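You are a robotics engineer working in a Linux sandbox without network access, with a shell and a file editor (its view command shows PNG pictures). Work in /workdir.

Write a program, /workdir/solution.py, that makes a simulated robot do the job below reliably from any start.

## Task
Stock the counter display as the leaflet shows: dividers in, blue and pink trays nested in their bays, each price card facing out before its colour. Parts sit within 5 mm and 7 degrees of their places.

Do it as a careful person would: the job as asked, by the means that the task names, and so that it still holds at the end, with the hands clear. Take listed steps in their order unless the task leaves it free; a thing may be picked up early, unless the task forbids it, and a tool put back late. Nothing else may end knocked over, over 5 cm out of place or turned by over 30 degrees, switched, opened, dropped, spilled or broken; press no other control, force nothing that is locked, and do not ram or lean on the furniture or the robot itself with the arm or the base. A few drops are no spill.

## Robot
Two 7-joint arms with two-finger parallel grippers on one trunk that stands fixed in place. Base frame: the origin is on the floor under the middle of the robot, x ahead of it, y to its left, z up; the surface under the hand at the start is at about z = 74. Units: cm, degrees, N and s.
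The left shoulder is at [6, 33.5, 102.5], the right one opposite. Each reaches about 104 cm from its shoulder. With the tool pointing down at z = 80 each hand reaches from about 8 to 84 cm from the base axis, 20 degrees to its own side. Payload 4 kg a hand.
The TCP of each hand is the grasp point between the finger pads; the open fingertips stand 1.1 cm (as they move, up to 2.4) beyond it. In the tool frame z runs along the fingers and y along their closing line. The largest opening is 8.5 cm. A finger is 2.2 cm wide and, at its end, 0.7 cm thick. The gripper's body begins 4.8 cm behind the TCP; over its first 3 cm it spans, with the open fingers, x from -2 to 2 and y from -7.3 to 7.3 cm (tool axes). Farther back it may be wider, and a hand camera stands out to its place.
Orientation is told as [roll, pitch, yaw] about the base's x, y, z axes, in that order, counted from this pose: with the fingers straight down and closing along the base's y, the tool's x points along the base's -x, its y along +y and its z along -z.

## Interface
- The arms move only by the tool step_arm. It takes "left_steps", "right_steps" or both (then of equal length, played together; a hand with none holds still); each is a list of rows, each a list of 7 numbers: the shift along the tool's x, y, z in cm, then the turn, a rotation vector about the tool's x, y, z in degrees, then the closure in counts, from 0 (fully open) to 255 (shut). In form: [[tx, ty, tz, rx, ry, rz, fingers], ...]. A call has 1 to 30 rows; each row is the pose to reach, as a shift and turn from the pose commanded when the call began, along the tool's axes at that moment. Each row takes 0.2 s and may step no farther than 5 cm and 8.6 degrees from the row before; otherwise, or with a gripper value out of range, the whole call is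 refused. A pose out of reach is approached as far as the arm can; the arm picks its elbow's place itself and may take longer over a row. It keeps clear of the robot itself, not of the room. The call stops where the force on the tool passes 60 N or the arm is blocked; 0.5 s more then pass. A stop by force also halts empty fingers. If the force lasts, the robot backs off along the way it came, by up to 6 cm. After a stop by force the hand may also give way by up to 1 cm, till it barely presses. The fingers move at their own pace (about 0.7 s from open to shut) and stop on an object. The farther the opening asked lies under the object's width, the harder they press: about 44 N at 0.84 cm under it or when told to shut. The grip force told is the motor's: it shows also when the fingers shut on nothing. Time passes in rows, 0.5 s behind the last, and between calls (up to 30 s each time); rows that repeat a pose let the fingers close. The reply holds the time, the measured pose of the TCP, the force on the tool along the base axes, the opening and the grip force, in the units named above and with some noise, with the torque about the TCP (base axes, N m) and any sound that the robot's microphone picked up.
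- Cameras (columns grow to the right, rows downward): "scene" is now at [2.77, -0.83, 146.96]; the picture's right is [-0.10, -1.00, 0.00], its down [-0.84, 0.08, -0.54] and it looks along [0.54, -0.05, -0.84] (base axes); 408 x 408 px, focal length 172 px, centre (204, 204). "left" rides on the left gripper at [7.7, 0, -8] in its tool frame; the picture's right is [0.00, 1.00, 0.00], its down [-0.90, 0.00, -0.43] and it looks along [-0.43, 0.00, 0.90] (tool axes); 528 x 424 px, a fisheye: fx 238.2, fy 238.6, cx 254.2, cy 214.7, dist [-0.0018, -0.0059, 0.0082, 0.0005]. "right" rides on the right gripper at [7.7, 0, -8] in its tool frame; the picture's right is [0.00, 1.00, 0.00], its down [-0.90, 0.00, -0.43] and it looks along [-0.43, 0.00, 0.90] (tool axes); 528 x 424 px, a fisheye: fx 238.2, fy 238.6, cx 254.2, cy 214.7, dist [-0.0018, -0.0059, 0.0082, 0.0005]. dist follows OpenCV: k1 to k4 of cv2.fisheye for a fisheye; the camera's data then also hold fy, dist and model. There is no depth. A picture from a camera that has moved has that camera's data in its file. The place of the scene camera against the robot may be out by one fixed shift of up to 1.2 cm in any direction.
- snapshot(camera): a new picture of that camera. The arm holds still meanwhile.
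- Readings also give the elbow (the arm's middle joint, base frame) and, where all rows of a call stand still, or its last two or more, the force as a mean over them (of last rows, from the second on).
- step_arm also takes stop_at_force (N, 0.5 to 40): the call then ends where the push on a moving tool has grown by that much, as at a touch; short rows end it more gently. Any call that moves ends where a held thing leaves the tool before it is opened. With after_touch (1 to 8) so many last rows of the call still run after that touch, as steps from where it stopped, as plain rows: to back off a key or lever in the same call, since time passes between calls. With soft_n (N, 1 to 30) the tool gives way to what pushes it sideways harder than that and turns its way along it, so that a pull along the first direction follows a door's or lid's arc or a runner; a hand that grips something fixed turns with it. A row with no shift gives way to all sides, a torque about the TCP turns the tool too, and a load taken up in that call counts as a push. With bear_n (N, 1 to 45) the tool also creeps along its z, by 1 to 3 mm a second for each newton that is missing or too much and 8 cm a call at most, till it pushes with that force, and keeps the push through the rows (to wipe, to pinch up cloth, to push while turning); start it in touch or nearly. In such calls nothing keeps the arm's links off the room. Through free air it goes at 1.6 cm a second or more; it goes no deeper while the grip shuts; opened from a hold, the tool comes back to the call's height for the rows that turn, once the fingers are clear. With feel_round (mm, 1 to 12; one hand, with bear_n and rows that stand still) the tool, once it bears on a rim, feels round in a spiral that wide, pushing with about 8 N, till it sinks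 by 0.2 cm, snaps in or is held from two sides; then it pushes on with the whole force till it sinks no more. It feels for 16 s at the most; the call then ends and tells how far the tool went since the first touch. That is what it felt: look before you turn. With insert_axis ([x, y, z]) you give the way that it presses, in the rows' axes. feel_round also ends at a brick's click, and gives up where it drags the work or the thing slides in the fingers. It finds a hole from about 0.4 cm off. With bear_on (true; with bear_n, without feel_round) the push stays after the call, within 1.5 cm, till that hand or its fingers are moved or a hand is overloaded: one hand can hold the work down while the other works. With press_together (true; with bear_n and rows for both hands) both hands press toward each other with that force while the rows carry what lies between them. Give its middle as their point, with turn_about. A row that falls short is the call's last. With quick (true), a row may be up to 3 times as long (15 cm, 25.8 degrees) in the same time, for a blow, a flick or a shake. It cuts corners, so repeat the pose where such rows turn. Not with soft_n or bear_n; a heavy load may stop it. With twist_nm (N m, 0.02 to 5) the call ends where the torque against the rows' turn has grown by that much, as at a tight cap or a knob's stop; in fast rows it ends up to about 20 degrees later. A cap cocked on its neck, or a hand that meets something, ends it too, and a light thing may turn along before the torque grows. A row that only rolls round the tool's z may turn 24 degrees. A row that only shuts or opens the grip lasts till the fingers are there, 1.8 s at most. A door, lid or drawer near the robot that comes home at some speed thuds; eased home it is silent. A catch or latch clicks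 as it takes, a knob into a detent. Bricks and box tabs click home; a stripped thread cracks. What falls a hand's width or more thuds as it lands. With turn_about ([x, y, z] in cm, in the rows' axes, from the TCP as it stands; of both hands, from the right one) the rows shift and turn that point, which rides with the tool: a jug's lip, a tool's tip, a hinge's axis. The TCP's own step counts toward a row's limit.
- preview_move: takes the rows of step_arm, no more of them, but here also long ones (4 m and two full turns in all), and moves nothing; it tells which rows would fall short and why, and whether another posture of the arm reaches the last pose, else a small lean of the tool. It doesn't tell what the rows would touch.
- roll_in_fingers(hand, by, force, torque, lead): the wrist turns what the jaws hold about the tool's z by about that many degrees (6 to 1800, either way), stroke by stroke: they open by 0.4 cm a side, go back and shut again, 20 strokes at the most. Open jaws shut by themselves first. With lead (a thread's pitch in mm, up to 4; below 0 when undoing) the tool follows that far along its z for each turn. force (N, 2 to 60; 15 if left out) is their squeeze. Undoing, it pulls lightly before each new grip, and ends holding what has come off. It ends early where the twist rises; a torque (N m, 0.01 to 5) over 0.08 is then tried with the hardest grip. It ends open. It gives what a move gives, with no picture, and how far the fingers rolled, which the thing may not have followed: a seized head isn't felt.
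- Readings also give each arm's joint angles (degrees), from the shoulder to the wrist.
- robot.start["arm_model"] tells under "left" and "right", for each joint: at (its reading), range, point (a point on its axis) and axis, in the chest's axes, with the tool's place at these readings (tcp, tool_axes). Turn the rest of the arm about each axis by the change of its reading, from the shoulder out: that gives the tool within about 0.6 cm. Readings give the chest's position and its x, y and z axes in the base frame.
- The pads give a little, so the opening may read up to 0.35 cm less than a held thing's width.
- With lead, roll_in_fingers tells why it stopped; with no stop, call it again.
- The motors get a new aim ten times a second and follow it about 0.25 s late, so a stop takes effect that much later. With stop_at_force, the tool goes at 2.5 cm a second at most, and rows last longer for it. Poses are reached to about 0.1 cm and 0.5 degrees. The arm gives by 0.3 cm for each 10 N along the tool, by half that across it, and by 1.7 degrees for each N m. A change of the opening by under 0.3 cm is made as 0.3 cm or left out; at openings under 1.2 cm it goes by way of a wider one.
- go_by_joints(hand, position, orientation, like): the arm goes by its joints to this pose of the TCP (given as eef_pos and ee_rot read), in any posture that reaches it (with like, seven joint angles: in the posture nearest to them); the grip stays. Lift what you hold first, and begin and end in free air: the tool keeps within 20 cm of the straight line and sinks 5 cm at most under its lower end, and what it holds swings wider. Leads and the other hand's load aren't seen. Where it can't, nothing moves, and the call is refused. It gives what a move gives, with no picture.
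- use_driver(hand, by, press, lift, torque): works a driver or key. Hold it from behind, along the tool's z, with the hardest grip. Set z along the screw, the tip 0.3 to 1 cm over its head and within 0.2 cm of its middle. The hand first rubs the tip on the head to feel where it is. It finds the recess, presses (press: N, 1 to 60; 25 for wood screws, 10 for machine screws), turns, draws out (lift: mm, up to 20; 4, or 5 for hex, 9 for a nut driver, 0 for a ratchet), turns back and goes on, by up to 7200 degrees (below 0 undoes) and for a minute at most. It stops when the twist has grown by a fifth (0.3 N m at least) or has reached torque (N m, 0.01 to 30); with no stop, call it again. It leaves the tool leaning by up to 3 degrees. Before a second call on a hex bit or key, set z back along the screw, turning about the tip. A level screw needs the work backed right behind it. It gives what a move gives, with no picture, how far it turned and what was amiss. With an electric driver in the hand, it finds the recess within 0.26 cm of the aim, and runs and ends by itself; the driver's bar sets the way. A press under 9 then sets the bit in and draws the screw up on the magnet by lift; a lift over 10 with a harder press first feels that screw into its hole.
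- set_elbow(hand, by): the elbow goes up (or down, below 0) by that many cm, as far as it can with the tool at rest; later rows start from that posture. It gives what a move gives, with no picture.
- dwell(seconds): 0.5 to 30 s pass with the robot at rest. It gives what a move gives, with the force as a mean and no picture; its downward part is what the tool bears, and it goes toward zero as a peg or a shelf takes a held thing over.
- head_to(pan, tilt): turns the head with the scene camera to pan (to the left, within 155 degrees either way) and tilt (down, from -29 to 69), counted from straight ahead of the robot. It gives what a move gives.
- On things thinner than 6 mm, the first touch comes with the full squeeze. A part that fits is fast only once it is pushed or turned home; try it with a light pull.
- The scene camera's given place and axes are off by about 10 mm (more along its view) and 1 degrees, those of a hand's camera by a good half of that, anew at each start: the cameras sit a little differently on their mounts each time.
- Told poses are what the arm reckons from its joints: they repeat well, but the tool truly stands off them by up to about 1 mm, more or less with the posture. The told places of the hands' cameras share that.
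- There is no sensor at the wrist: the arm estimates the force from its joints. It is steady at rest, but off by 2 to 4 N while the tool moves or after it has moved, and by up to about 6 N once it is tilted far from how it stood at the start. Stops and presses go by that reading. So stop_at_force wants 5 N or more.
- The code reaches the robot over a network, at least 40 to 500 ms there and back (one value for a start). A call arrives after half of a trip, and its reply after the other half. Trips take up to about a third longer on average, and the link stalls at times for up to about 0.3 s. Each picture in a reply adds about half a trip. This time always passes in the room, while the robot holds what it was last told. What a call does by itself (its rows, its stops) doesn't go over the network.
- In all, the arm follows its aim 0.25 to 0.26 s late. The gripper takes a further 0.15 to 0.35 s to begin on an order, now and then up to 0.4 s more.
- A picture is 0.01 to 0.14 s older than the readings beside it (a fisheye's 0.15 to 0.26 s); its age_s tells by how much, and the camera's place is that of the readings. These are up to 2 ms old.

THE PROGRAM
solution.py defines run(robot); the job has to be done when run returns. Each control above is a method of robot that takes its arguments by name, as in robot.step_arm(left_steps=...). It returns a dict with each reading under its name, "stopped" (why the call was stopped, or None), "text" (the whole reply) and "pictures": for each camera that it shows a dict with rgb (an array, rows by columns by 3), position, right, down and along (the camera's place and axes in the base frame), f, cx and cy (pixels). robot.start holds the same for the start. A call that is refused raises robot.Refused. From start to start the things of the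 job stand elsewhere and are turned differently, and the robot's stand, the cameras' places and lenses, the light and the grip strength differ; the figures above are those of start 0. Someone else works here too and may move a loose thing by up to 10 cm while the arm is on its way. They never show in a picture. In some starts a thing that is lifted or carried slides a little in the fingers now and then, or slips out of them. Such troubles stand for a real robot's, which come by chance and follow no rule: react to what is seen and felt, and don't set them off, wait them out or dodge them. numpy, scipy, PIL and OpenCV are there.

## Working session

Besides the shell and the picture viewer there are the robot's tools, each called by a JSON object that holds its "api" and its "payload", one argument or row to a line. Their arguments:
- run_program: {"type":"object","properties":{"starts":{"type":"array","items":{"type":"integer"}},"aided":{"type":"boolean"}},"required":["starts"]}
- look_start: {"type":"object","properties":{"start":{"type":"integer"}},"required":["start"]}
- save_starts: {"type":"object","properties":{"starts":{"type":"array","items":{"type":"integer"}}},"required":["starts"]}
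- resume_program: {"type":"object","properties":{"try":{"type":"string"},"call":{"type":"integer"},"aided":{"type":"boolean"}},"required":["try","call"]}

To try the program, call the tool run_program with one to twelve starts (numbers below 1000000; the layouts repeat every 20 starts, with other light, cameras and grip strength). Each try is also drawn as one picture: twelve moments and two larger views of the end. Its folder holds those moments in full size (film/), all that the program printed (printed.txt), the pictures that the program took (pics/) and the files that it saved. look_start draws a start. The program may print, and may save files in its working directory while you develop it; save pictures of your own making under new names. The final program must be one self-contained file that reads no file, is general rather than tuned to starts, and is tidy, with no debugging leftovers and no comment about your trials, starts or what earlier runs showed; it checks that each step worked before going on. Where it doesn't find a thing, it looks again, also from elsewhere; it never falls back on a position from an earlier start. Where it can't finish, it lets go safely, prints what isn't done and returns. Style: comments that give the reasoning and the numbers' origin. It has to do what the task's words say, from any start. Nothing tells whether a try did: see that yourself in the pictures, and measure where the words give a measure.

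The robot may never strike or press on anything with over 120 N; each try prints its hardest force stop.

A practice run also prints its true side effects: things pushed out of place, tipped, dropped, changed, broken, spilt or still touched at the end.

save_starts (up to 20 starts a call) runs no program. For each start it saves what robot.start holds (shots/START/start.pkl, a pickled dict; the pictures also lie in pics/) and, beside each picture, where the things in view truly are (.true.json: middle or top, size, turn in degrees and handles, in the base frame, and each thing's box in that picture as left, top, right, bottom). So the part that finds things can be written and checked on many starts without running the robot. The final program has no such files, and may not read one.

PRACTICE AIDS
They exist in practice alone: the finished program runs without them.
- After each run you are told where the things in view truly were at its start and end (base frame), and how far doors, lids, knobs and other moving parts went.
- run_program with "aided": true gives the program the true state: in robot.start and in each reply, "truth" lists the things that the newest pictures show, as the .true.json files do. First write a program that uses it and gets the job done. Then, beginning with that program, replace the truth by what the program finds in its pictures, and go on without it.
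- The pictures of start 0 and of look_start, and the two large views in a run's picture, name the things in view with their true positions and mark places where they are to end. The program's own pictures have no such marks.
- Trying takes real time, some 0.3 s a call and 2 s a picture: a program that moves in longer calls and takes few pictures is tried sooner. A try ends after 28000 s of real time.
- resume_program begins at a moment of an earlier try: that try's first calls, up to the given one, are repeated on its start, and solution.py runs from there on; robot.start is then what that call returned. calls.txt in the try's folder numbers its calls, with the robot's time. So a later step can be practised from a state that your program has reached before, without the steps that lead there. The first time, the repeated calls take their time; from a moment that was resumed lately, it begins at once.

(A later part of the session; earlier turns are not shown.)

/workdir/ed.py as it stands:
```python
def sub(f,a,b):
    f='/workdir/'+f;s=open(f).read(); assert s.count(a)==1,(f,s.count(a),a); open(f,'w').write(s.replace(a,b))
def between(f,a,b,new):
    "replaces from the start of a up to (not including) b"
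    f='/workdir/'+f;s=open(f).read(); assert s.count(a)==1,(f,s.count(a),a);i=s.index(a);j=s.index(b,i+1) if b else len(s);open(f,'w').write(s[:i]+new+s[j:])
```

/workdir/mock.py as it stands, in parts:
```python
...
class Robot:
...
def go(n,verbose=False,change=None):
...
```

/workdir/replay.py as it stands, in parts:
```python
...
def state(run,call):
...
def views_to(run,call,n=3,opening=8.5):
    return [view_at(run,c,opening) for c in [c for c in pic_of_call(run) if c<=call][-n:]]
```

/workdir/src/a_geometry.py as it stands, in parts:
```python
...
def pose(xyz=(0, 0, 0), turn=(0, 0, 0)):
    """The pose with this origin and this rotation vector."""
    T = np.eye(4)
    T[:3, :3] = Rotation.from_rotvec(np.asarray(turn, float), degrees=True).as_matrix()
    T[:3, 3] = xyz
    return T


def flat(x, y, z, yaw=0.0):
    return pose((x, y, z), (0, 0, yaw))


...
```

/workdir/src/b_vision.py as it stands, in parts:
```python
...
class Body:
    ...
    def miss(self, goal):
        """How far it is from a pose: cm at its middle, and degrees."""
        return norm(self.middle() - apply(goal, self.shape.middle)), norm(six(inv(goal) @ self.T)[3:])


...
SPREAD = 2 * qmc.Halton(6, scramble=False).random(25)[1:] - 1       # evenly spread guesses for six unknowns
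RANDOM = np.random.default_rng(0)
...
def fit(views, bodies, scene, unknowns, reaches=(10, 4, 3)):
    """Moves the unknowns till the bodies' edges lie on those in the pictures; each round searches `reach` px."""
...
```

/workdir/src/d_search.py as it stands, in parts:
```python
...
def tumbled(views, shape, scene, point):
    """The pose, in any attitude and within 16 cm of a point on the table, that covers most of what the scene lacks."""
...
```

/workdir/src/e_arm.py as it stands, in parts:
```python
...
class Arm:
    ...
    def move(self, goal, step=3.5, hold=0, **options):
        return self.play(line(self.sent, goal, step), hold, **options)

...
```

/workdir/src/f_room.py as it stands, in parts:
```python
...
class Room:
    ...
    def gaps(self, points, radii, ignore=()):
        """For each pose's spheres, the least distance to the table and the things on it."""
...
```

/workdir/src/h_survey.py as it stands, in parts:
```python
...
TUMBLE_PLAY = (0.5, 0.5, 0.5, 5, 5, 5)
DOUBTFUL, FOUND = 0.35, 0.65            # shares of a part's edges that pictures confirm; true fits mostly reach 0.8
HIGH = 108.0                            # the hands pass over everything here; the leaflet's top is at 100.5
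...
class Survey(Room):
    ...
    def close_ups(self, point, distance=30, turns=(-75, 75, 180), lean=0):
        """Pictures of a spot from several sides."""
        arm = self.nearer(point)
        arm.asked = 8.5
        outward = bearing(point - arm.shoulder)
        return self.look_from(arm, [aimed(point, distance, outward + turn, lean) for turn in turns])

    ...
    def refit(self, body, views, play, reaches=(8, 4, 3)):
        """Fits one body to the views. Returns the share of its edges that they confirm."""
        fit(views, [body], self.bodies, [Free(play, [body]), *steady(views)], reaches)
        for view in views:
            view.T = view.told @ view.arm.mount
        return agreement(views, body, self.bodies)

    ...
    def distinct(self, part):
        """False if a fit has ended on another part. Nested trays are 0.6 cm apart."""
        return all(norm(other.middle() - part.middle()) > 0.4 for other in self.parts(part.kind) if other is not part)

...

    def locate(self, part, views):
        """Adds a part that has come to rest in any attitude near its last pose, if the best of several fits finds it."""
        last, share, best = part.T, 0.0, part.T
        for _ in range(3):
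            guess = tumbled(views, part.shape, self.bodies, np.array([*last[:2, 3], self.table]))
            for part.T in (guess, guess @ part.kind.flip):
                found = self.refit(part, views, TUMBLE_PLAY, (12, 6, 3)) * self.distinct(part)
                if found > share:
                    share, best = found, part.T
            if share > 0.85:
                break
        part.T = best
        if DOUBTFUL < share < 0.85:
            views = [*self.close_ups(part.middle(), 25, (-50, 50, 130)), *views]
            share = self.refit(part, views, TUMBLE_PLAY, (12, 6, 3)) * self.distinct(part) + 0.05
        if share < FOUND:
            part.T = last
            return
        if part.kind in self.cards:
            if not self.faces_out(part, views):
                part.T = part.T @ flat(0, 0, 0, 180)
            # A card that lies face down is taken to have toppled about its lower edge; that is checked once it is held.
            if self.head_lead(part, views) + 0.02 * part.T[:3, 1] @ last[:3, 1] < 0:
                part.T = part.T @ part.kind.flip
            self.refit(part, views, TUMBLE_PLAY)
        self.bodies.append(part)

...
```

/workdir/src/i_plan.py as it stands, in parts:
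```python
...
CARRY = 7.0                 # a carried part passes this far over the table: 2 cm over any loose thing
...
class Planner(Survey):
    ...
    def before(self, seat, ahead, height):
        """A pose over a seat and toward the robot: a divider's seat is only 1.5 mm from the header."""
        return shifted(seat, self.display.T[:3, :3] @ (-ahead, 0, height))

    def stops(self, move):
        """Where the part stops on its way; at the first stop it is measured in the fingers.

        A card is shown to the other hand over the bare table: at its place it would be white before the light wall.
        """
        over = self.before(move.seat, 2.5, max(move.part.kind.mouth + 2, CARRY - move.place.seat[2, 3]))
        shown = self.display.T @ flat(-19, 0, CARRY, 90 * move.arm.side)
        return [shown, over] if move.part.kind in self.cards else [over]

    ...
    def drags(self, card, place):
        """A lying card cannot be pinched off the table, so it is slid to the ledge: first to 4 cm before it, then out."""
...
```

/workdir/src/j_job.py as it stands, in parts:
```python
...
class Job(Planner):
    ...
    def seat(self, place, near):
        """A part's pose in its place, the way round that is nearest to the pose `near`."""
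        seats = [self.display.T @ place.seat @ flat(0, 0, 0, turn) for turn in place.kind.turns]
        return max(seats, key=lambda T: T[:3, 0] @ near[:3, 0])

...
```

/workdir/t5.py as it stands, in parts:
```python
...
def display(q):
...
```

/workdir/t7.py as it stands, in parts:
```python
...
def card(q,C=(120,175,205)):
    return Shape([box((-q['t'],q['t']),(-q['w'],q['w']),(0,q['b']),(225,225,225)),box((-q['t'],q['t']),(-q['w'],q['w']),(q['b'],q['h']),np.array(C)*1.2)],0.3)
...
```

View /workdir/v/a.png

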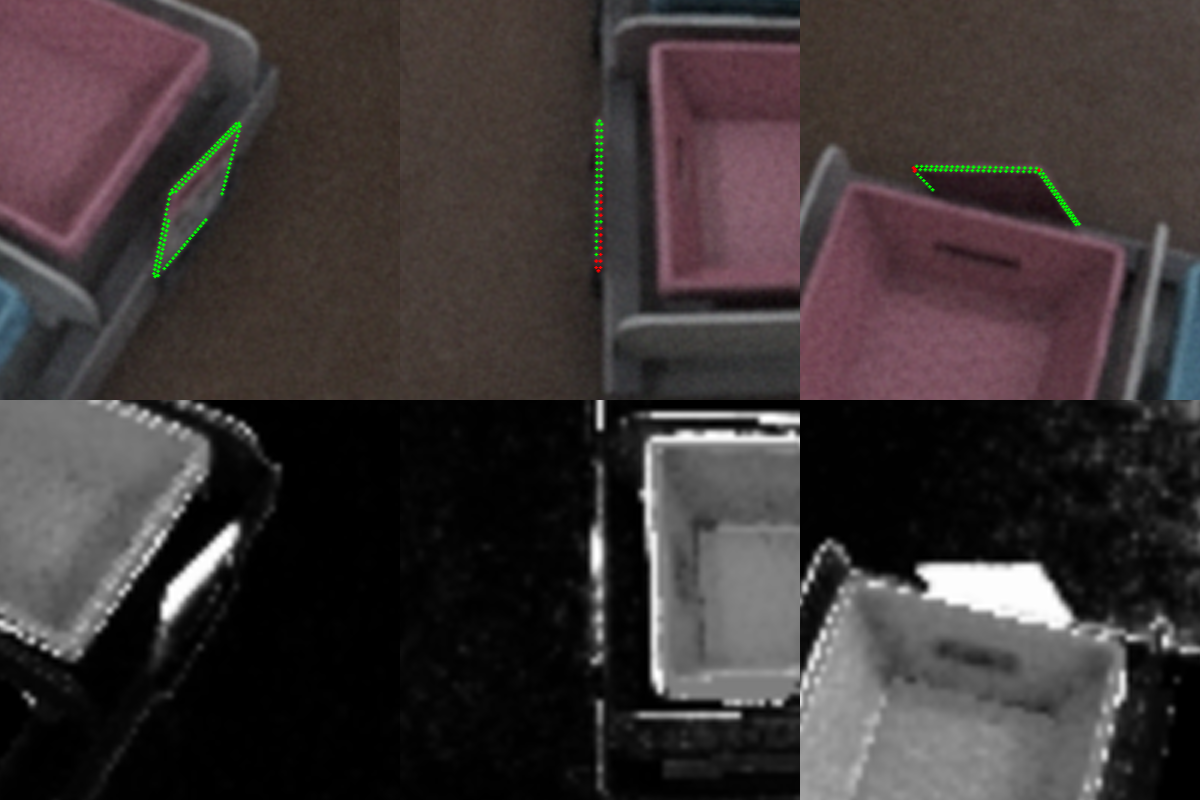

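```bash
cd /workdir; cat > t51.py <<'E'
from replay import *
run='023_start218'
job=state(run,609);part=job.part;job.bodies.remove(part);last=job.seat(job.places[-1],part.T)
true=pose((52.92,-17.48,75.68),(23.6,1.2,-0.9))
for call in (622,732,842,866):
    V=views_to(run,call)
    for wide in ((1,1,1,25,25,25),(1,1,1,25,10,10)):
      out=[];t=time.time()
      for g in SPREAD[:12]*wide:
        part.T=last@pose(part.shape.middle+g[:3],g[3:])@pose(-part.shape.middle);s=job.refit(part,V,TUMBLE_PLAY,(12,6,3));out.append((round(s,2),round(part.miss(true)[1])))
      print(call,wide,sorted(out)[::-1],time.time()-t)
E
python3 t51.py | sed 's/np.float64//g'
```

```text
622 (1, 1, 1, 25, 25, 25) [((0.72), 13), ((0.61), 12), ((0.58), 27), ((0.54), 5), ((0.51), 33), ((0.45), 28), ((0.31), 43), ((0.29), 39), ((0.27), 47), ((0.2), 36), ((0.19), 41), ((0.18), 50)] 1.8232722282409668
622 (1, 1, 1, 25, 10, 10) [((0.91), 3), ((0.63), 11), ((0.56), 29), ((0.48), 22), ((0.42), 43), ((0.42), 18), ((0.4), 28), ((0.38), 6), ((0.37), 41), ((0.3), 36), ((0.28), 33), ((0.18), 48)] 1.858781337738037
732 (1, 1, 1, 25, 25, 25) [((0.69), 5), ((0.62), 13), ((0.55), 27), ((0.54), 32), ((0.52), 32), ((0.45), 10), ((0.38), 39), ((0.26), 35), ((0.22), 43), ((0.21), 48), ((0.18), 52), ((0.18), 40)] 1.8270134925842285
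732 (1, 1, 1, 25, 10, 10) [((0.63), 12), ((0.61), 6), ((0.54), 7), ((0.45), 16), ((0.41), 42), ((0.36), 29), ((0.35), 22), ((0.3), 48), ((0.28), 33), ((0.26), 27), ((0.25), 43), ((0.23), 33)] 1.840714693069458
842 (1, 1, 1, 25, 25, 25) [((0.81), 13), ((0.73), 6), ((0.66), 20), ((0.53), 30), ((0.47), 48), ((0.44), 31), ((0.36), 39), ((0.35), 41), ((0.32), 31), ((0.31), 33), ((0.25), 52), ((0.17), 42)] 1.9022607803344727
842 (1, 1, 1, 25, 10, 10) [((0.75), 7), ((0.74), 11), ((0.65), 7), ((0.57), 33), ((0.55), 30), ((0.55), 15), ((0.52), 47), ((0.48), 22), ((0.43), 40), ((0.43), 23), ((0.4), 35), ((0.29), 42)] 1.8387064933776855
866 (1, 1, 1, 25, 25, 25) [((0.75), 6), ((0.73), 9), ((0.49), 29), ((0.47), 33), ((0.43), 36), ((0.41), 40), ((0.39), 17), ((0.27), 36), ((0.26), 40), ((0.22), 38), ((0.2), 48), ((0.18), 51)] 1.8634138107299805
866 (1, 1, 1, 25, 10, 10) [((0.75), 9), ((0.66), 5), ((0.52), 38), ((0.52), 29), ((0.48), 16), ((0.46), 28), ((0.46), 15), ((0.43), 48), ((0.37), 42), ((0.37), 32), ((0.36), 23), ((0.31), 28)] 1.9935743808746338
```

```bash
cd /workdir; cat ed.py; cat > t51.py <<'E'
from replay import *
run='023_start218'
job=state(run,609);part=job.part;job.bodies.remove(part);last=job.seat(job.places[-1],part.T)
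true=pose((52.92,-17.48,75.68),(23.6,1.2,-0.9))
def climb(self,part,views,k):
    share,best,middle=0.0,part.T,part.shape.middle
    for n,guess in enumerate([np.zeros(6),*(RANDOM.normal(size=(20,6))*k*TUMBLE_PLAY)]):
        part.T=best@pose(middle+guess[:3],guess[3:])@pose(-middle)
        found=self.refit(part,views,TUMBLE_PLAY,(12,6,3))*self.distinct(part)
        if found>share: share,best=found,part.T
        if not DOUBTFUL<share<0.88: break
    part.T=best
    return share,n
for call in (622,732,842,866):
    V=views_to(run,call)
    for k in (1,2):
      out=[];t=time.time()
      for g in range(4):
        part.T=last;s,n=climb(job,part,V,k);out.append((round(s,2),n,round(part.miss(true)[1])))
      print(call,k,out,time.time()-t)
E
python3 t51.py | sed 's/np.float64//g'
```

```text
def sub(f,a,b):
    f='/workdir/'+f;s=open(f).read(); assert s.count(a)==1,(f,s.count(a),a); open(f,'w').write(s.replace(a,b))
def between(f,a,b,new):
    "replaces from the start of a up to (not including) b"
    f='/workdir/'+f;s=open(f).read(); assert s.count(a)==1,(f,s.count(a),a);i=s.index(a);j=s.index(b,i+1) if b else len(s);open(f,'w').write(s[:i]+new+s[j:])
622 1 [((0.91), 4, 1), ((0.93), 4, 1), ((0.93), 2, 1), ((0.92), 3, 1)] 3.2889809608459473
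622 2 [((0.94), 20, 1), ((0.61), 20, 27), ((1.0), 16, 32), ((0.9), 18, 31)] 13.204813241958618
732 1 [((0.91), 7, 3), ((0.93), 5, 1), ((0.82), 20, 27), ((0.93), 4, 2)] 5.7619640827178955
732 2 [((0.64), 20, 8), ((0.81), 20, 36), ((0.61), 20, 23), ((0.97), 8, 1)] 10.697520017623901
842 1 [((0.94), 10, 1), ((0.96), 4, 2), ((0.96), 9, 2), ((0.96), 14, 1)] 6.733179330825806
842 2 [((0.92), 20, 38), ((0.88), 10, 11), ((0.94), 1, 2), ((0.94), 17, 2)] 8.152493953704834
866 1 [((0.97), 2, 1), ((0.93), 2, 5), ((0.97), 2, 1), ((0.96), 3, 1)] 2.118086814880371
866 2 [((0.96), 2, 3), ((0.97), 12, 1), ((0.94), 4, 2), ((0.96), 19, 1)] 6.683655500411987
```

```bash
cd /workdir; python3 - <<'E'
from ed import *
between('src/h_survey.py','    def locate(self, part, views):','        if share < FOUND:\n            part.T = last','''    def hone(self, part, views, T):
        """Fits a part in any attitude, from pose T and, while in doubt, from round the best fit. Returns (share, pose)."""
        share, middle = 0.0, part.shape.middle
        for guess in [np.zeros(6), *RANDOM.normal(size=(12, 6)) * TUMBLE_PLAY]:
            part.T = T @ pose(middle + guess[:3], guess[3:]) @ pose(-middle)
            found = self.refit(part, views, TUMBLE_PLAY, (12, 6, 3)) * self.distinct(part)
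            if found > share:
                share, T = found, part.T
            if not DOUBTFUL < share < SURE:
                break
        return share, T

    def locate(self, part, views):
        """Adds a part that has come to rest in any attitude near its last pose, if the best of several fits finds it."""
        last, fits = part.T, []
        searches = (tumbled(views, part.shape, self.bodies, np.array([*last[:2, 3], self.table])) for _ in range(3))
        for guess in (guess for T in searches for guess in (T, T @ part.kind.flip, last)):
            fits.append(self.hone(part, views, guess))
            if fits[-1][0] > SURE:
                break
        share, part.T = max(fits, key=lambda entry: entry[0])
        if DOUBTFUL < share < SURE:
            views = [*self.close_ups(part.middle(), 25, (-50, 50, 130)), *views]
            share, part.T = self.hone(part, views, part.T)
''')
sub('src/h_survey.py','DOUBTFUL, FOUND = 0.35, 0.65            # shares','DOUBTFUL, FOUND, SURE = 0.35, 0.65, 0.85        # shares')
between('src/i_plan.py','        A card is shown to the other hand','        return [shown, over]','''        A card is shown to the other hand over the bare table, since at its place it would be white before the light
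        wall; it leans back by 30 degrees, since an upright face in the shade is as dark as the table.
        """
        over = self.before(move.seat, 2.5, max(move.part.kind.mouth + 2, CARRY - move.place.seat[2, 3]))
        shown = self.display.T @ flat(-19, 0, CARRY, 90 * move.arm.side) @ pose(turn=(0, 30, 0))
''')
E
cat m.sh; cat mock.py | head -80; cat t47.py; cat src/e_arm.py src/f_room.py
```

```text
cd /workdir; (python3 mock.py 0 1 2 3 4 5 6 7 8 9 >a.txt 2>&1 & python3 mock.py 10 11 12 13 14 15 16 17 18 19 > b.txt 2>&1; wait); cat a.txt b.txt | cut -c1-200
"planner test without pictures: perfect arm, true poses"
from dev import *
import sys,re
class Robot:
    class Refused(Exception): pass
    def __init__(s,n):
        s.start=pickle.load(open(f'shots/{n}/start.pkl','rb'));s.state={k:v for k,v in s.start.items() if k!='pictures'};s.rows=0;s.calls=0
    def preview_move(s,**k):
        assert all(len(v)<=30 for v in k.values()),'too many rows'
        return {'text':'every row is in reach'}
    def step_arm(s,**k):
        for arm in s.job.arms:
            rows=k.get(arm.name+'_steps')
            if not rows: continue
            P=np.array([arm.sent@pose(r[:3],r[3:6]) for r in rows]);Q=np.array([arm.sent,*P])
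            for a,b in zip(Q,Q[1:]):
                d=six(inv(a)@b)
                assert norm(d[:3])<=5 and norm(d[3:])<=8.6,d
            T=P[-1];n=arm.name;keep=JOINT_RANGE.copy();JOINT_RANGE[:]=[[-999]*7,[999]*7];J,El,_=arm.follow(arm.joints,np.repeat(P,2,0));JOINT_RANGE[:]=keep
            if (J<keep[0]-4).any() or (J>keep[1]+4).any(): print('   joints out',n,J.round())
            s.state[n+'_eef_pos']=T[:3,3];s.state[n+'_ee_rot']=Rotation.from_matrix((T@DOWN)[:3,:3]).as_euler('xyz',degrees=True)
            s.state[n+'_joint angles']=J;s.state[n+'_elbow']=El[-1];s.state[n+'_opening']=arm.asked or 0.3
            s.rows+=len(rows);s.calls+=1
        return {**s.state,'stopped':None,'text':''}
    def set_elbow(s,hand,by):
        arm=[a for a in s.job.arms if a.name==hand][0];keep=JOINT_RANGE.copy();JOINT_RANGE[:]=[[-999]*7,[999]*7];s.calls+=1;s.elbows+=1
        J=arm.joints;best=arm.follow(J,[arm.tool]*3)
        for sign in (1,-1):
            while True:
                c=arm.follow(best[0]+[0,0,2*sign,0,0,0,0],[arm.tool]*4)
                if c[1][-1,2]<=best[1][-1,2]+1e-3 or abs(c[0][6])>175: break
                best=c
        JOINT_RANGE[:]=keep;s.state[hand+'_joint angles']=best[0];s.state[hand+'_elbow']=best[1][-1]
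        return {**s.state,'stopped':None,'text':''}
    elbows=0
def world(job,n,rng=None):
    T=truth(n);get=lambda k:[t for t in T if k in t['name']]
    D=get('display')[0]['centre'];job.display=Body(DISPLAY,flat(D[0]+.3,D[1],74),'display');job.top=Body(TOP,job.display.T@flat(-29,70,0),'table');job.bodies=[job.display,job.top,Body(STAND,np.eye(4),'stand')]
    L=get('leaflet');L=L[0] if L else dict(centre=(D[0]+30,D[1]+3,0),yaw=-90)
    job.bodies+=[Body(LEAFLET,flat(L['centre'][0],L['centre'][1],74,L['yaw']+90)@flat(-2.9,0,0),'leaflet'),Body(CARTON,job.display.T@flat(32,-47,0),'carton')]
    K={k.name:k for k in job.kinds};p=off.load(f'shots/{n}/pics/000_scene.png')
    for t in get('divider'): job.bodies.append(Part(K['divider'],flat(*t['centre'][:2],74,t['yaw'])))
    j=[t for t in json.load(open(f'shots/{n}/pics/000_scene.true.json'))['things'] if 'tray' in t['name']]
    assert len(j)==7
    for i,t in enumerate(j): job.bodies.append(Part(K['blue tray' if i<4 else 'pink tray'],flat(*t['centre'][:2],74,t['yaw']+90)))
    j=[t for t in json.load(open(f'shots/{n}/pics/000_scene.true.json'))['things'] if 'card' in t['name']] 
    if len(j)<2: j=get('card')
    if len(j)<2: j=[dict(centre=(D[0]+12,D[1]-38),yaw=-90),dict(centre=(D[0]+7,D[1]-38),yaw=-90)];print('   (cards guessed)')
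    for nm,t in zip(('blue card','pink card'),j): job.bodies.append(Part(K[nm],flat(*t['centre'][:2],74.8,t['yaw']+90)))
    job.bodies.append(Body(BLOCK,flat(*np.mean([t['centre'][:2] for t in j],0),74,j[0]['yaw']+90),'block'))
def make(n):
    r=Robot(n);job=Job(r);r.job=job;world(job,n)
    job.review=lambda *a:None;job.faces_out=lambda *a:True;job.head_lead=lambda *a:1;job.look=lambda arm:None;job.refit=lambda *a:1.0;job.measure=lambda *a:None
    return r,job
def go(n,verbose=False,change=None):
    r,job=make(n);out=[];t=time.time()
    if change: change(job)
    for arm in job.arms: job.rest(arm)
    for place in job.places:
        try:
            for _ in range(4):
                m=job.choose(place);job.carry_out(m);out.append(m.arm.name[0]+str(m.part.kind.grasps.index(m.grasp))+('' if m.place is place else '(shunt %s %s)'%(m.part.name,m.place.seat[:2,3])))
                if m.place is place: break
            else: raise Trouble('loop')
        except Trouble as e:
            import traceback;tb=[f.name for f in traceback.extract_tb(e.__traceback__)][1:]
            out.append('FAIL %s %s %s'%(place.kind.name,tb,e));break
    else:
        for arm in job.arms: job.rest(arm)
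    print(n,' '.join(out),'| rows',r.rows,'calls',r.calls,'elbows',r.elbows,'cpu %.0f'%(time.time()-t),flush=True)
    return job
if __name__=='__main__':
    for n in map(int,sys.argv[1:]) if sys.argv[1:] else range(20): go(n)
from mock import *
for n in map(int,sys.argv[1:]):
  rng=np.random.default_rng(n)
  for rep in range(2):
    r,job=make(n)
    for arm in job.arms: job.rest(arm)
    k=10+rep
    for pl in job.places[:k]:
        p=job.loose(pl.kind)[0];p.T=job.display.T@pl.seat;p.place=pl
    pl=job.places[k];card=job.loose(pl.kind)[0];home=card.T[:3,3].copy();t=time.time()
    while True:
        u=rng.uniform();c=home*(1-u)+u*apply(job.display.T,(-14,0,0))+rng.normal(0,5,3)
        card.T=flat(c[0],c[1],74.08,rng.uniform(0,360))@pose(turn=(0,90,0))@flat(0,0,0,rng.choice([0,180]))@pose(-card.shape.middle)
        if job.gaps(apply(card.T,[card.shape.outline])+[0,0,.1],0,[card,job.top])[0]>0.2: break
    out=['%s'%apply(inv(job.display.T),card.middle())[:2].round()]
    try:
        for _ in range(12):
            job.arm=job.part=None;s=job.choose(pl)
            if isinstance(s,Move): job.carry_out(s);out.append('pick g%d'%card.kind.grasps.index(s.grasp));break
            job.push(s);out.append('%s(%.0f %.0f)'%(s.arm.name[0],*apply(inv(job.display.T),card.middle())[:2]))
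        else: out.append('LOOP')
    except Trouble as e:
        import traceback;out.append('FAIL %s %s'%([f.name for f in traceback.extract_tb(e.__traceback__)][1:],e))
    print(n,' '.join(out),'%.0fs'%(time.time()-t),flush=True)


# ---------------------------------------------------------------- arms

class Trouble(Exception):
    """A step did not go as planned."""


class NoWay(Trouble):
    """No path to a pose is both clear and within reach; nothing has moved."""


# The hand camera's told place in the tool frame; it looks 25.5 degrees toward the fingers.
CAMERA = pose((7.7, 0, -8)) @ pose(turn=(0, -25.5, 0)) @ pose(turn=(0, 0, 90))
UPPER_ARM, FOREARM, WRIST = 42.1, 31.4, 31.0       # link lengths from the arm model; WRIST is joint 6 to the TCP
SPAN = UPPER_ARM + FOREARM                         # shoulder to wrist of the straight arm
# Paths keep a little inside the joints' ends. Joint 3 also stays under 90 degrees and joint 6 keeps its sign:
# otherwise shoulder or wrist flip over, and the arm is left jammed against its ends.
JOINT_RANGE = np.array([(-150, 150), (-60, 120), (-85, 85), (6, 143), (-165, 165), (8, 115), (-172, 172)]).T


def tool_pose(xyz, yaw, lean=0.0):
    """Tool pose with the fingers down, turned by yaw, then leant so that the camera looks farther ahead."""
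    return flat(*xyz, yaw) @ pose(turn=(0, -lean, 0)) @ DOWN


def aimed(target, distance, yaw, lean):
    """Tool pose that puts the target on the camera's axis at this distance."""
    T = tool_pose((0, 0, 0), yaw, lean)
    return shifted(T, np.asarray(target) - apply(T @ CAMERA, (0, 0, distance)))


def yaw_and_tilt(T):
    """Splits the tool's orientation into a turn about the vertical and a tilt in the turned axes."""
    axis = np.cross([0, 0, -1], T[:3, 2])
    tilt = unit(axis) * np.degrees(np.arctan2(norm(axis), -T[2, 2]))
    yaw = heading(pose(turn=-tilt) @ T @ DOWN)
    return yaw, apply(flat(0, 0, 0, -yaw), tilt)


def line(start, goal, step=3.5, turn_step=8.0, spin=0, bow=(0, 0, 0)):
    """Rows from one pose to another, eased at both ends. A held thing that is level at both ends stays level.

    `spin` adds a full turn about the vertical and `bow` bends the line by that much at its middle.
    """
    (yaw0, tilt0), (yaw1, tilt1) = yaw_and_tilt(start), yaw_and_tilt(goal)
    turn, shift = wrap(yaw1 - yaw0) + spin, goal[:3, 3] - start[:3, 3]
    steps = max((norm(shift) + 2 * norm(bow)) / step, (abs(turn) + norm(tilt1 - tilt0)) / turn_step, 0.1)
    t = np.linspace(0, 1, 1 + int(np.ceil(1.3 * steps)))[1:, None]
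    t -= 0.28 * np.sin(2 * np.pi * t) / (2 * np.pi)
    path = np.tile(np.eye(4), (len(t), 1, 1))
    path[:, :3, 3] = start[:3, 3] + t * shift + 4 * t * (1 - t) * bow
    path[:, :3, :3] = (Rotation.from_rotvec((yaw0 + t * turn) * [0, 0, 1], degrees=True)
                       * Rotation.from_rotvec(tilt0 + t * (tilt1 - tilt0), degrees=True)).as_matrix()
    return path @ DOWN


def hand_spheres(opening):
    """Rows of x, y, z and radius that cover the hand in the tool frame, from the fingertips up to the wrist."""
    inner, tip = opening / 2, np.interp(opening, (0, 4, 8.5), (2.4, 2.2, 1.1))
    finger = [(x, inner + r, tip - back, r) for x in (-0.7, 0.7) for back, r in ((0.35, 0.4), (1.3, 0.65), (2.8, 0.65))]
    side = np.array([*finger, (0, inner + 2.1, tip - 4.9, 1.3), (0, 5.6, -6.6, 1.5), (5, 2.5, -15.5, 3)])
    middle = [(8.3, 0, -9.7, 2.4), (-4.2, 0, -9.9, 2.8), (0, 0, -9, 4), *((0, 0, -z, 4.8) for z in (14, 20, 26, WRIST))]
    return np.vstack([side, side * [1, -1, 1, 1], middle])


class Arm:
    def __init__(self, robot, name):
        self.robot, self.name = robot, name
        self.side = 1 if name == "left" else -1
        self.shoulder = np.array([6.0, 33.5 * self.side, 102.5])
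        self.mount = np.eye(4)      # the camera's true place against its told one
        self.asked = 8.5            # the opening sent with each row
        model, chest = robot.start["arm_model"][name], robot.start["chest position"]
        self.zero, self.axes, self.pivots = np.array(model["at"]), unit(np.array(model["axis"])), np.add(model["point"], chest)
        self.zero_tool = pose(np.add(model["tcp"], chest))
        self.zero_tool[:3, :3] = np.transpose(model["tool_axes"])
        self.twists = np.zeros((7, 4, 4))
        self.twists[:, :3, :3] = np.cross(np.eye(3), self.axes[:, None])
        self.twists[:, :3, 3] = np.cross(self.pivots, self.axes)
        self.read(robot.start)
        self.sent = self.tool       # the pose last commanded, which the rows count from

    def read(self, reply):
        self.tool = pose(reply[self.name + "_eef_pos"])
        self.tool[:3, :3] = Rotation.from_euler("xyz", reply[self.name + "_ee_rot"], degrees=True).as_matrix()
        self.tool = self.tool @ DOWN
        self.opening = reply[self.name + "_opening"]
        self.joints = np.array(reply[self.name + "_joint angles"])
        self.elbow = np.array(reply[self.name + "_elbow"])
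        self.stopped = reply.get("stopped")

    def high_elbows(self, poses):
        """The wrist, and the elbow at its highest, for these tool poses."""
        wrist = poses[:, :3, 3] - WRIST * poses[:, :3, 2]
        span = norm(wrist - self.shoulder, axis=1, keepdims=True)
        along = (wrist - self.shoulder) / span
        rise = np.arccos(np.clip((span ** 2 + UPPER_ARM ** 2 - FOREARM ** 2) / (2 * UPPER_ARM * span), -1, 1))
        up = unit([0, 0, 1] - along[:, 2:] * along)
        return wrist, self.shoulder + UPPER_ARM * (np.cos(rise) * along + np.sin(rise) * up)

    def strain(self, poses):
        """A quick cost that grows as poses near the arm's limits, with a high elbow; infinite if out of reach.

        Joint 4 folds to a span of 25 cm; `bend` is joint 6 and `twist` is joint 7.
        """
        poses = np.asarray(poses)
        wrist, elbow = self.high_elbows(poses)
        x, y, z = np.einsum("nij,ni->jn", poses[:, :3, :3], wrist - elbow)
        span, bend, twist = norm(wrist - self.shoulder, axis=1), *np.degrees(np.arctan2([np.hypot(x, y), abs(y)], [z, x]))
        spare = np.array([SPAN - span.max(), span.min() - 25, (118 - bend.max()) / 5])
        if spare.min() < 0:
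            return np.inf
        return (2 / (spare + 0.05)).sum() + max(0, 25 - bend.min()) / 6 + max(0, twist.max() - 145) / 15

    def follow(self, joints, poses):
        """Predicts a path: the joints at its end, the elbow along it and a cost. None if it leaves the joints' range.

        The arm takes the least joint motion that moves the tool as asked; so reckoned, the joints come out within 2 degrees.
        """
        low, high = np.minimum(JOINT_RANGE[0], joints - 1), np.maximum(JOINT_RANGE[1], joints + 1)
        spare, elbows = np.inf, []
        for T in poses:
            angles = np.radians(joints - self.zero)[:, None, None]
            turns = np.eye(4) + np.sin(angles) * self.twists + (1 - np.cos(angles)) * self.twists @ self.twists
            links = np.array(list(itertools.accumulate(turns, np.matmul)))
            tool = links[-1] @ self.zero_tool
            axes, pivots = (np.einsum("nij,nj->ni", links[:, :3, :3], each) for each in (self.axes, self.pivots))
            J = np.hstack([np.cross(axes, tool[:3, 3] - pivots - links[:, :3, 3]), axes]).T
            error = np.r_[T[:3, 3] - tool[:3, 3], np.cross(tool[:3, :3].T, T[:3, :3].T).sum(0) / 2]
            joints = joints + np.degrees(J.T @ np.linalg.solve(J @ J.T + 1e-6 * np.eye(6), error))
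            spare = np.minimum(spare, np.minimum(joints - low, high - joints))
            if spare.min() < 0:
                return None
            elbows.append(pivots[3] + links[3, :3, 3])
        return joints, np.array(elbows), (15 / (spare + 3)).sum()

    def rows(self, poses):
        """The poses as rows. Their rotation vectors run on past half a turn, or the wrist would be wound back."""
        closure = np.interp(self.asked, (0, 0.8, 1.9, 5.2, 8.5), (255, 230, 200, 100, 0))       # as measured
        rows = [np.zeros(7)]
        for T in poses:
            row = six(inv(self.sent) @ T)
            turns = row[3:] + 360 * np.arange(-2, 3)[:, None] * unit(row[3:])
            rows.append(np.r_[row[:3], turns[norm(turns - rows[-1][3:6], axis=1).argmin()], closure])
        return {self.name + "_steps": np.array(rows[1:]).tolist()}

    def reaches(self, poses):
        """Asks the robot whether the arm would get through these poses, from where it is now."""
        try:
            return "every row is in reach" in self.robot.preview_move(**self.rows(poses))["text"]
        except self.robot.Refused:
            return False

    def drawn_in(self, T, slack=1.7):
        """T, moved toward the shoulder on its level if it is out of reach."""
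        out = T[:3, 3] - WRIST * T[:3, 2] - self.shoulder
        excess = max(0.0, norm(out[:2]) - np.sqrt((SPAN - slack) ** 2 - out[2] ** 2))
        return shifted(T, -excess * unit(out * [1, 1, 0]))

    def spheres(self, poses, opening, elbows=None):
        """Centres (poses x spheres x 3) and radii of spheres that cover the hand and the forearm."""
        hand = hand_spheres(opening)
        wrist, elbow = self.high_elbows(poses)
        forearm = wrist[:, None] + np.linspace(0.2, 1, 5)[:, None] * ((elbow if elbows is None else elbows) - wrist)[:, None]
        return np.hstack([carried(poses, hand[:, :3]), forearm]), np.r_[hand[:, 3], [5.5] * 5]

    def play(self, poses, hold=0, **options):
        """Runs through tool poses, 30 to a call. False if the arm was stopped or fell short."""
        poses = [*poses, *[poses[-1]] * hold]
        for first in range(0, len(poses), 30):
            batch = poses[first:first + 30]
            try:
                reply = self.robot.step_arm(**self.rows(batch), **options)
            except self.robot.Refused as refusal:
                raise Trouble("a move was refused: %s" % refusal)
            self.read(reply)
            if reply["stopped"] or "out of reach" in reply["text"]:
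                self.sent = self.tool
                return False
            # The pose reached scatters by 0.7 mm and 0.3 degrees about the commanded one, so small misses count in part.
            miss = six(inv(batch[-1]) @ self.tool)
            self.sent = batch[-1] @ pose(0.3 * miss[:3], 0.3 * miss[3:]) if norm(miss[:3]) < 0.25 else self.tool
        return True

    def move(self, goal, step=3.5, hold=0, **options):
        return self.play(line(self.sent, goal, step), hold, **options)

    def grip(self, opening):
        self.asked = opening
        self.play([self.sent], hold=3)

    def raise_elbow(self):
        """The elbow drifts sideways from move to move; 0.6 cm under its top it has swung by about 12 degrees."""
        if self.high_elbows(self.tool[None])[1][0, 2] - self.elbow[2] > 0.6:
            try:
                self.read(self.robot.set_elbow(hand=self.name, by=30))
            except self.robot.Refused:
                pass        # ways are planned from the joints as they stand

    def unflip(self):
        """An arm may start with shoulder or wrist turned over, from where straight ways run into the joints' ends."""
        if abs(self.joints[0]) > 90 or self.joints[5] < 0:
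            try:
                self.read(self.robot.go_by_joints(hand=self.name, position=[45, 27 * self.side, 109], orientation=[0, 0, 0],
                                                  like=[0, 20, -15, 85, 5, 80, 160]))
            except self.robot.Refused:
                return      # ways are planned from the joints as they stand
            self.sent = self.tool

    def holds(self):
        """The fingers read 0.17 cm on a card, 0.26 on a divider, 0.4 on a tray's rim and 0 on nothing."""
        return self.asked == 0 and 0.07 < self.opening < 0.8

    def gripper(self):
        return Body(gripper_shape(self.opening), self.tool)

    def look(self):
        view = View(self.robot.snapshot(camera=self.name)["pictures"][self.name], self)
        view.hiding = [self.gripper()]
        return view


# ---------------------------------------------------------------- paths that keep clear

class Way:
    """A path up to a height, across and down again."""

    def __init__(self, arm, start, goal, height, spin, bow):
        above = [arm.drawn_in(raised(T, height - T[2, 3])) if height > T[2, 3] else T for T in (start, goal)]
        self.legs = [(start, above[0], 0, (0, 0, 0))] * (above[0] is not start) + [(*above, spin, bow)]
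        self.legs += [(above[1], goal, 0, (0, 0, 0))] * (above[1] is not goal)

    def poses(self, pace=1.0):
        """At pace 1 the rows are 3.5 cm and 8 degrees long, a little within what step_arm allows."""
        return [T for a, b, spin, bow in self.legs for T in line(a, b, 3.5 * pace, 8 * pace, spin, bow)]

    def sketch(self):
        """Few and long rows, for a preview."""
        return self.poses(7)


class Room:
    """The two arms and the things known to be on the table."""

    def __init__(self, robot):
        self.arms = [Arm(robot, "left"), Arm(robot, "right")]
        self.table = TABLE          # refined once the display has been measured
        self.bodies, self.top = [], None        # `top` is the table, as one of the bodies

    def other(self, arm):
        return self.arms[arm is self.arms[0]]

    def gaps(self, points, radii, ignore=()):
        """For each pose's spheres, the least distance to the table and the things on it."""
        gap = np.full(points.shape[:-1], np.inf)
        for body in self.bodies:
            if body not in ignore:
                local = apply(inv(body.T), points)
                for hull in body.shape.hulls:
                    gap = np.minimum(gap, (local @ hull.planes[:, :3].T + hull.planes[:, 3]).max(-1))
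        return (gap - radii).min(1)

    def hand_gaps(self, arm, poses, opening, ignore=(), elbows=None):
        return self.gaps(*arm.spheres(np.asarray(poses), opening, elbows), ignore)

    def arm_gaps(self, arm, poses, other_pose, elbows=None):
        """For each pose, the distance between the two arms, less 2 cm for elbows that have swung."""
        points, radii = arm.spheres(np.asarray(poses), 3.0, elbows)
        others, other_radii = self.other(arm).spheres(other_pose[None], 8.5)
        return (norm(points[:, :, None] - others[0], axis=-1) - radii[:, None] - other_radii).min((1, 2)) - 2

    def ways(self, arm, joints, start, goal, load=None, grasp=None, then=()):
        """Ways within the joints' range that keep 2 cm from everything (less only close to tight ends), the plainest first.

        `grasp` is the pose of the tool in the frame of the load; `then` are poses to go on to in straight lines.
        """
        opening, held = (max(arm.asked, 2.0), []) if load is None else (0.5, [load])

        def room_at(poses, elbows=None):
            gaps = np.minimum(self.hand_gaps(arm, poses, opening, held, elbows),
                              self.arm_gaps(arm, poses, self.other(arm).tool, elbows))
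            for body in held:
                gaps = np.minimum(gaps, self.gaps(carried(poses @ inv(grasp), body.shape.outline), 0, held))
            return gaps

        ends, low = room_at(np.array([start, goal])), min(start[2, 3], goal[2, 3])
        turn = wrap(yaw_and_tilt(goal)[0] - yaw_and_tilt(start)[0])
        onward = [T for a, b in zip([goal, *then], then) for T in line(a, b, 2)]
        # Joint 7 takes most of a turn about the vertical, and the shoulder up to 90 degrees.
        spins = [spin for spin in (0, 360, -360) if abs(joints[6] - arm.side * (turn + spin)) < 265]
        bows = [(0, 0, 0), (-10, 0, 0), (10, 0, 0), (0, 12 * arm.side, 0), (-20, 0, 0)]
        if held and isinstance(load.kind, Card):
            # A card could not be got out of a tray again, so it keeps to the bare strip 10 cm from the table's edge.
            bows.insert(0, (np.clip(self.top.T[0, 3] + 10 - (start + goal)[0, 3] / 2, -12, 12), 0, 0))
        for bow in bows:
            found = []
            # The lowest clear way and a high one are offered: height changes how the wrist winds.
            for spin, rises in itertools.product(spins, ((0, 2, 4, 6, 9, 13), (18, 24, 30))):
                for rise in rises:
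                    way = Way(arm, start, goal, low + rise, spin, bow)
                    fine = np.array(way.poses(0.6))
                    course = arm.follow(joints, [*fine, *onward])
                    near = [gap - 0.2 + 0.4 * norm(fine[:, :3, 3] - T[:3, 3], axis=1) for gap, T in zip(ends, (start, goal))]
                    if course and (room_at(fine, course[1][:len(fine)]) > np.minimum(2.0, np.minimum(*near))).all():
                        way.joints = course[0]
                        found.append((course[2] + len(fine) / 15 + rise / 6, way))
                        break
            yield from (way for _, way in sorted(found, key=lambda entry: entry[0]))

    def way_to(self, arm, goal, load=None, grasp=None, then=()):
        """The first clear way from here that the robot's own preview confirms."""
        for way in itertools.islice(self.ways(arm, arm.joints, arm.sent, goal, load, grasp, then), 6):
            if arm.reaches(way.sketch()):
                return way
        raise NoWay("no clear way for the %s hand" % arm.name)

    def travel(self, arm, goal, load=None, then=()):
        """Moves along a clear way and rests for two rows, since a picture is up to 0.26 s old.

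        Where a row falls short all the same, a new way is planned from there.
        """
        grasp = None if load is None else inv(load.T) @ arm.tool
        for as_planned in (load is not None, False, False):
            if not as_planned:
                arm.raise_elbow()
            try:
                way = self.way_to(arm, goal, load, grasp, then)
            except NoWay:
                if as_planned:
                    continue
                raise
            done = arm.play(way.poses(), hold=2)
            if load is not None:
                load.T = arm.tool @ inv(grasp)
                if not arm.holds():
                    raise Trouble("the %s slipped out of the fingers" % load.name)
            if done:
                return
            if arm.stopped:
                break
        raise Trouble("the %s hand did not get through" % arm.name)
```

```bash
cd /workdir; time bash m.sh
```

```text
0 r0 r0 l0 l21 r16 r2 r2 r14 l22 r0 r7 r1 | rows 2363 calls 208 elbows 6 cpu 10
1 r0 r25 l25 l7 l7 l7 r13 r0 l21 r2 r0 r0 | rows 2435 calls 213 elbows 8 cpu 8
   joints out left [ -13.   18.  -51.  131.   22.   25. -181.]
2 r25 l25 l10 r0 r14 l7 r0 r0 l13 l7 r18 FAIL pink card ['choose', 'workable', 'approach', 'rest', 'travel', 'way_to'] no clear way for the left hand | rows 2055 calls 188 elbows 6 cpu 10
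   joints out left [-147.    8. -143.  108.    8.   81.   39.]
   joints out left [-148.    8. -128.  105.    7.   80.   79.]
3 r0 l25 l25 l7 l21 r0 l21 r16 r18 r35 r18 r18 | rows 2511 calls 216 elbows 9 cpu 9
4 r0 r0 l25 l21 l21 r14 l7 r2 l21 l11 r0 r0 | rows 2540 calls 217 elbows 8 cpu 10
5 r0 l0 l0 r0 l7 l9 l21 l7 l3 r0 r0 r0 | rows 2394 calls 218 elbows 11 cpu 10
6 r0 l0 l35 l9 r0 r18 r0 l9 l14 r49 r0 r0 | rows 2454 calls 211 elbows 7 cpu 9
   joints out left [-148.    8. -143.  108.    8.   82.   39.]
   joints out left [-148.    8. -128.  105.    7.   80.   79.]
7 r25 l25 l25 l21 l21 r0 l8 r14 r35 r35 r18 r18 | rows 2561 calls 223 elbows 9 cpu 10
8 r0 l0 l35 l21 r14 l21 l21 r2 l16 r35 r0 r0 | rows 2414 calls 213 elbows 7 cpu 10
9 r0 r0 l10 l23 l21 l7 l8 r14 l15 r2 r0 r0 | rows 2474 calls 214 elbows 9 cpu 10
10 r0 r0 l0 r0 l7 l21 r2 r0 l21 l7 r0 r0 | rows 2455 calls 215 elbows 8 cpu 11
11 r0 r0 l0 l7 r16 r0 l7 l7 l21 r13 r0 r0 | rows 2533 calls 222 elbows 8 cpu 9
12 r0 r0 r0 l21 l7 l7 l8 r16 l25 r27 r0 r0 | rows 2404 calls 214 elbows 8 cpu 8
13 r0 r0 l10 r14 l21 l21 r16 r0 l25 l7 r0 r0 | rows 2433 calls 214 elbows 10 cpu 10
14 r0 r35 l25 r0 l7 l9 l7 r14 l7 r4 r0 r0 | rows 2434 calls 212 elbows 9 cpu 9
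15 r0 r0 l0 l7 l21 r0 r16 r14 l7 r0 r0 r0 | rows 2544 calls 219 elbows 9 cpu 11
16 r0 r0 r27 l7 r16 l7 r16 r0 l21 r13 r0 r0 | rows 2430 calls 216 elbows 11 cpu 8
17 r0 r0 r25 r0 l21 l21 l7 r0 l7 l7 r0 r0 | rows 2370 calls 213 elbows 7 cpu 9
18 r0 r0 r35 l21 l7 l9 l14 r2 r2 r13 r0 r0 | rows 2484 calls 215 elbows 10 cpu 9
   joints out left [-136.   18. -137.  113.   15.   84.   36.]
   joints out left [-125.   15. -114.  105.   13.   82.   68.]
19 r0 r0 l0 l7 l21 r14 l8 l7 l42 r2 r18 r18 | rows 2504 calls 216 elbows 9 cpu 11
real	1m37.774s
user	3m12.394s
sys	0m0.446s
```

```bash
cd /workdir; (python3 t47.py 0 2 3 6 7 >a.txt 2>&1 & python3 t47.py 8 11 13 17 19 >b.txt 2>&1; wait); cat a.txt b.txt | cut -c1-200
```

```text
0 [  4. -19.] r(-20 -27) r(-20 5) l(-20 37) l(-24 65) l(-28 65) pick g45 6s
0 [  3. -41.] r(-20 -19) r(-20 13) l(-20 29) l(-24 61) l(-28 61) l(-24 65) l(-28 65) pick g45 7s
2 [  7. -30.] r(-20 -19) r(-20 13) r(-20 29) l(-24 57) l(-28 57) pick g49 9s
2 [ 12. -31.] r(-20 -19) r(-20 13) r(-20 29) l(-24 57) l(-28 57) pick g0 6s
3 [  1. -33.] r(-20 -19) r(-20 13) r(-20 45) l(-20 66) l(-20 70) l(-25 65) l(-28 65) pick g81 13s
3 [ -2. -23.] r(-20 -19) r(-20 13) r(-20 45) l(-16 66) l(-16 70) FAIL ['choose'] no pink card can be taken 37s
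6 [  7. -32.] r(-20 -19) r(-20 13) l(-20 29) l(-24 57) l(-28 57) pick g45 6s
6 [-18.   1.] l(-20 29) l(-24 57) l(-28 57) pick g0 5s
7 [ 21. -41.] r(20 -51) r(4 -51) r(-10 -37) r(-20 -19) r(-20 13) r(-20 45) l(-20 66) l(-20 70) pick g85 11s
7 [  3. -34.] FAIL ['choose'] no pink card can be taken 8s
8 [ -7. -33.] r(-20 -19) l(-20 13) r(-20 29) l(-24 57) l(-28 57) pick g9 6s
8 [ -1. -17.] r(-4 -27) r(-20 -19) l(-20 13) r(-20 29) l(-24 57) l(-28 57) pick g63 6s
11 [ 19. -29.] r(12 -27) r(-20 -19) l(-20 13) r(-20 37) l(-25 65) l(-28 65) pick g63 6s
11 [ 10. -31.] FAIL ['choose'] no pink card can be taken 11s
13 [-26.  -1.] r(-20 29) l(-24 61) l(-28 61) pick g47 5s
13 [  3. -43.] r(-12 -35) r(-20 -3) l(-20 29) l(-25 61) l(-28 61) pick g45 6s
17 [ -5. -27.] r(-20 -19) l(-20 13) r(-20 29) l(-24 57) l(-28 57) pick g63 6s
17 [ -2. -24.] FAIL ['choose'] no pink card can be taken 12s
19 [  2. -22.] r(-20 -19) l(-20 13) r(-20 37) l(-24 65) l(-28 65) pick g45 6s
19 [ -4. -27.] FAIL ['choose'] no pink card can be taken 11s
```

```bash
cd /workdir; python3 - <<'E'
from ed import *
sub('t47.py',"    except Trouble as e:\n","    except Trouble as e:\n        out.append('ledge %s strokes %d gap %.1f'%(card.ledge is not None,len(job.drags(card,pl)),job.gaps(card.middle()[None,None]+[0,0,.1],0,[card,job.top])[0]))\n")
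E
(python3 t47.py 3 7 11 >a.txt 2>&1 & python3 t47.py 17 19 >b.txt 2>&1; wait); cat a.txt b.txt | cut -c1-200
cat > t52.py <<'E'
from mock import *
import traceback
_s=Robot.step_arm
def st(s,**k):
    r=_s(s,**k)
    if abs(r['left_joint angles'][6])>173 and 'left_steps' in k: print([f.name for f in traceback.extract_stack()][2:-1],r['left_joint angles'].round(),r['left_eef_pos'])
    return r
Robot.step_arm=st
go(2)
E
python3 t52.py
```

```text
3 [  1. -33.] r(-20 -19) r(-20 13) r(-20 45) l(-20 66) l(-20 70) pick g52 9s
3 [ -2. -23.] r(-20 -19) r(-20 13) r(-20 45) l(-16 66) l(-16 70) pick g41 7s
7 [ 21. -41.] r(20 -51) r(4 -51) r(-10 -37) r(-20 -19) r(-20 13) r(-20 45) l(-20 66) l(-20 70) pick g87 10s
7 [  3. -34.] ledge False strokes 0 gap 4.0 FAIL ['choose'] no pink card can be taken 10s
11 [ 19. -29.] r(12 -27) r(-20 -19) l(-20 13) r(-20 37) l(-25 65) l(-28 65) pick g82 5s
11 [ 10. -31.] ledge False strokes 0 gap 3.9 FAIL ['choose'] no pink card can be taken 14s
17 [ -5. -27.] r(-20 -19) l(-20 13) r(-20 29) l(-24 57) l(-28 57) pick g63 6s
17 [ -2. -24.] ledge False strokes 0 gap 10.0 FAIL ['choose'] no pink card can be taken 20s
19 [  2. -22.] r(-20 -19) l(-20 13) r(-20 37) l(-24 65) l(-28 65) pick g45 5s
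19 [ -4. -27.] ledge False strokes 0 gap 12.2 FAIL ['choose'] no pink card can be taken 13s
   joints out left [ -13.   18.  -51.  131.   22.   25. -181.]
['carry_out', 'settle', 'close_ups', 'look_from', 'travel', 'play'] [ -13.   18.  -51.  131.   22.   25. -181.] [34.6   13.68  88.855]
2 r25 l25 l10 r0 r14 l7 r0 r0 l13 l7 r18 FAIL pink card ['choose', 'workable', 'approach', 'rest', 'travel', 'way_to'] no clear way for the left hand | rows 2055 calls 188 elbows 6 cpu 10
```

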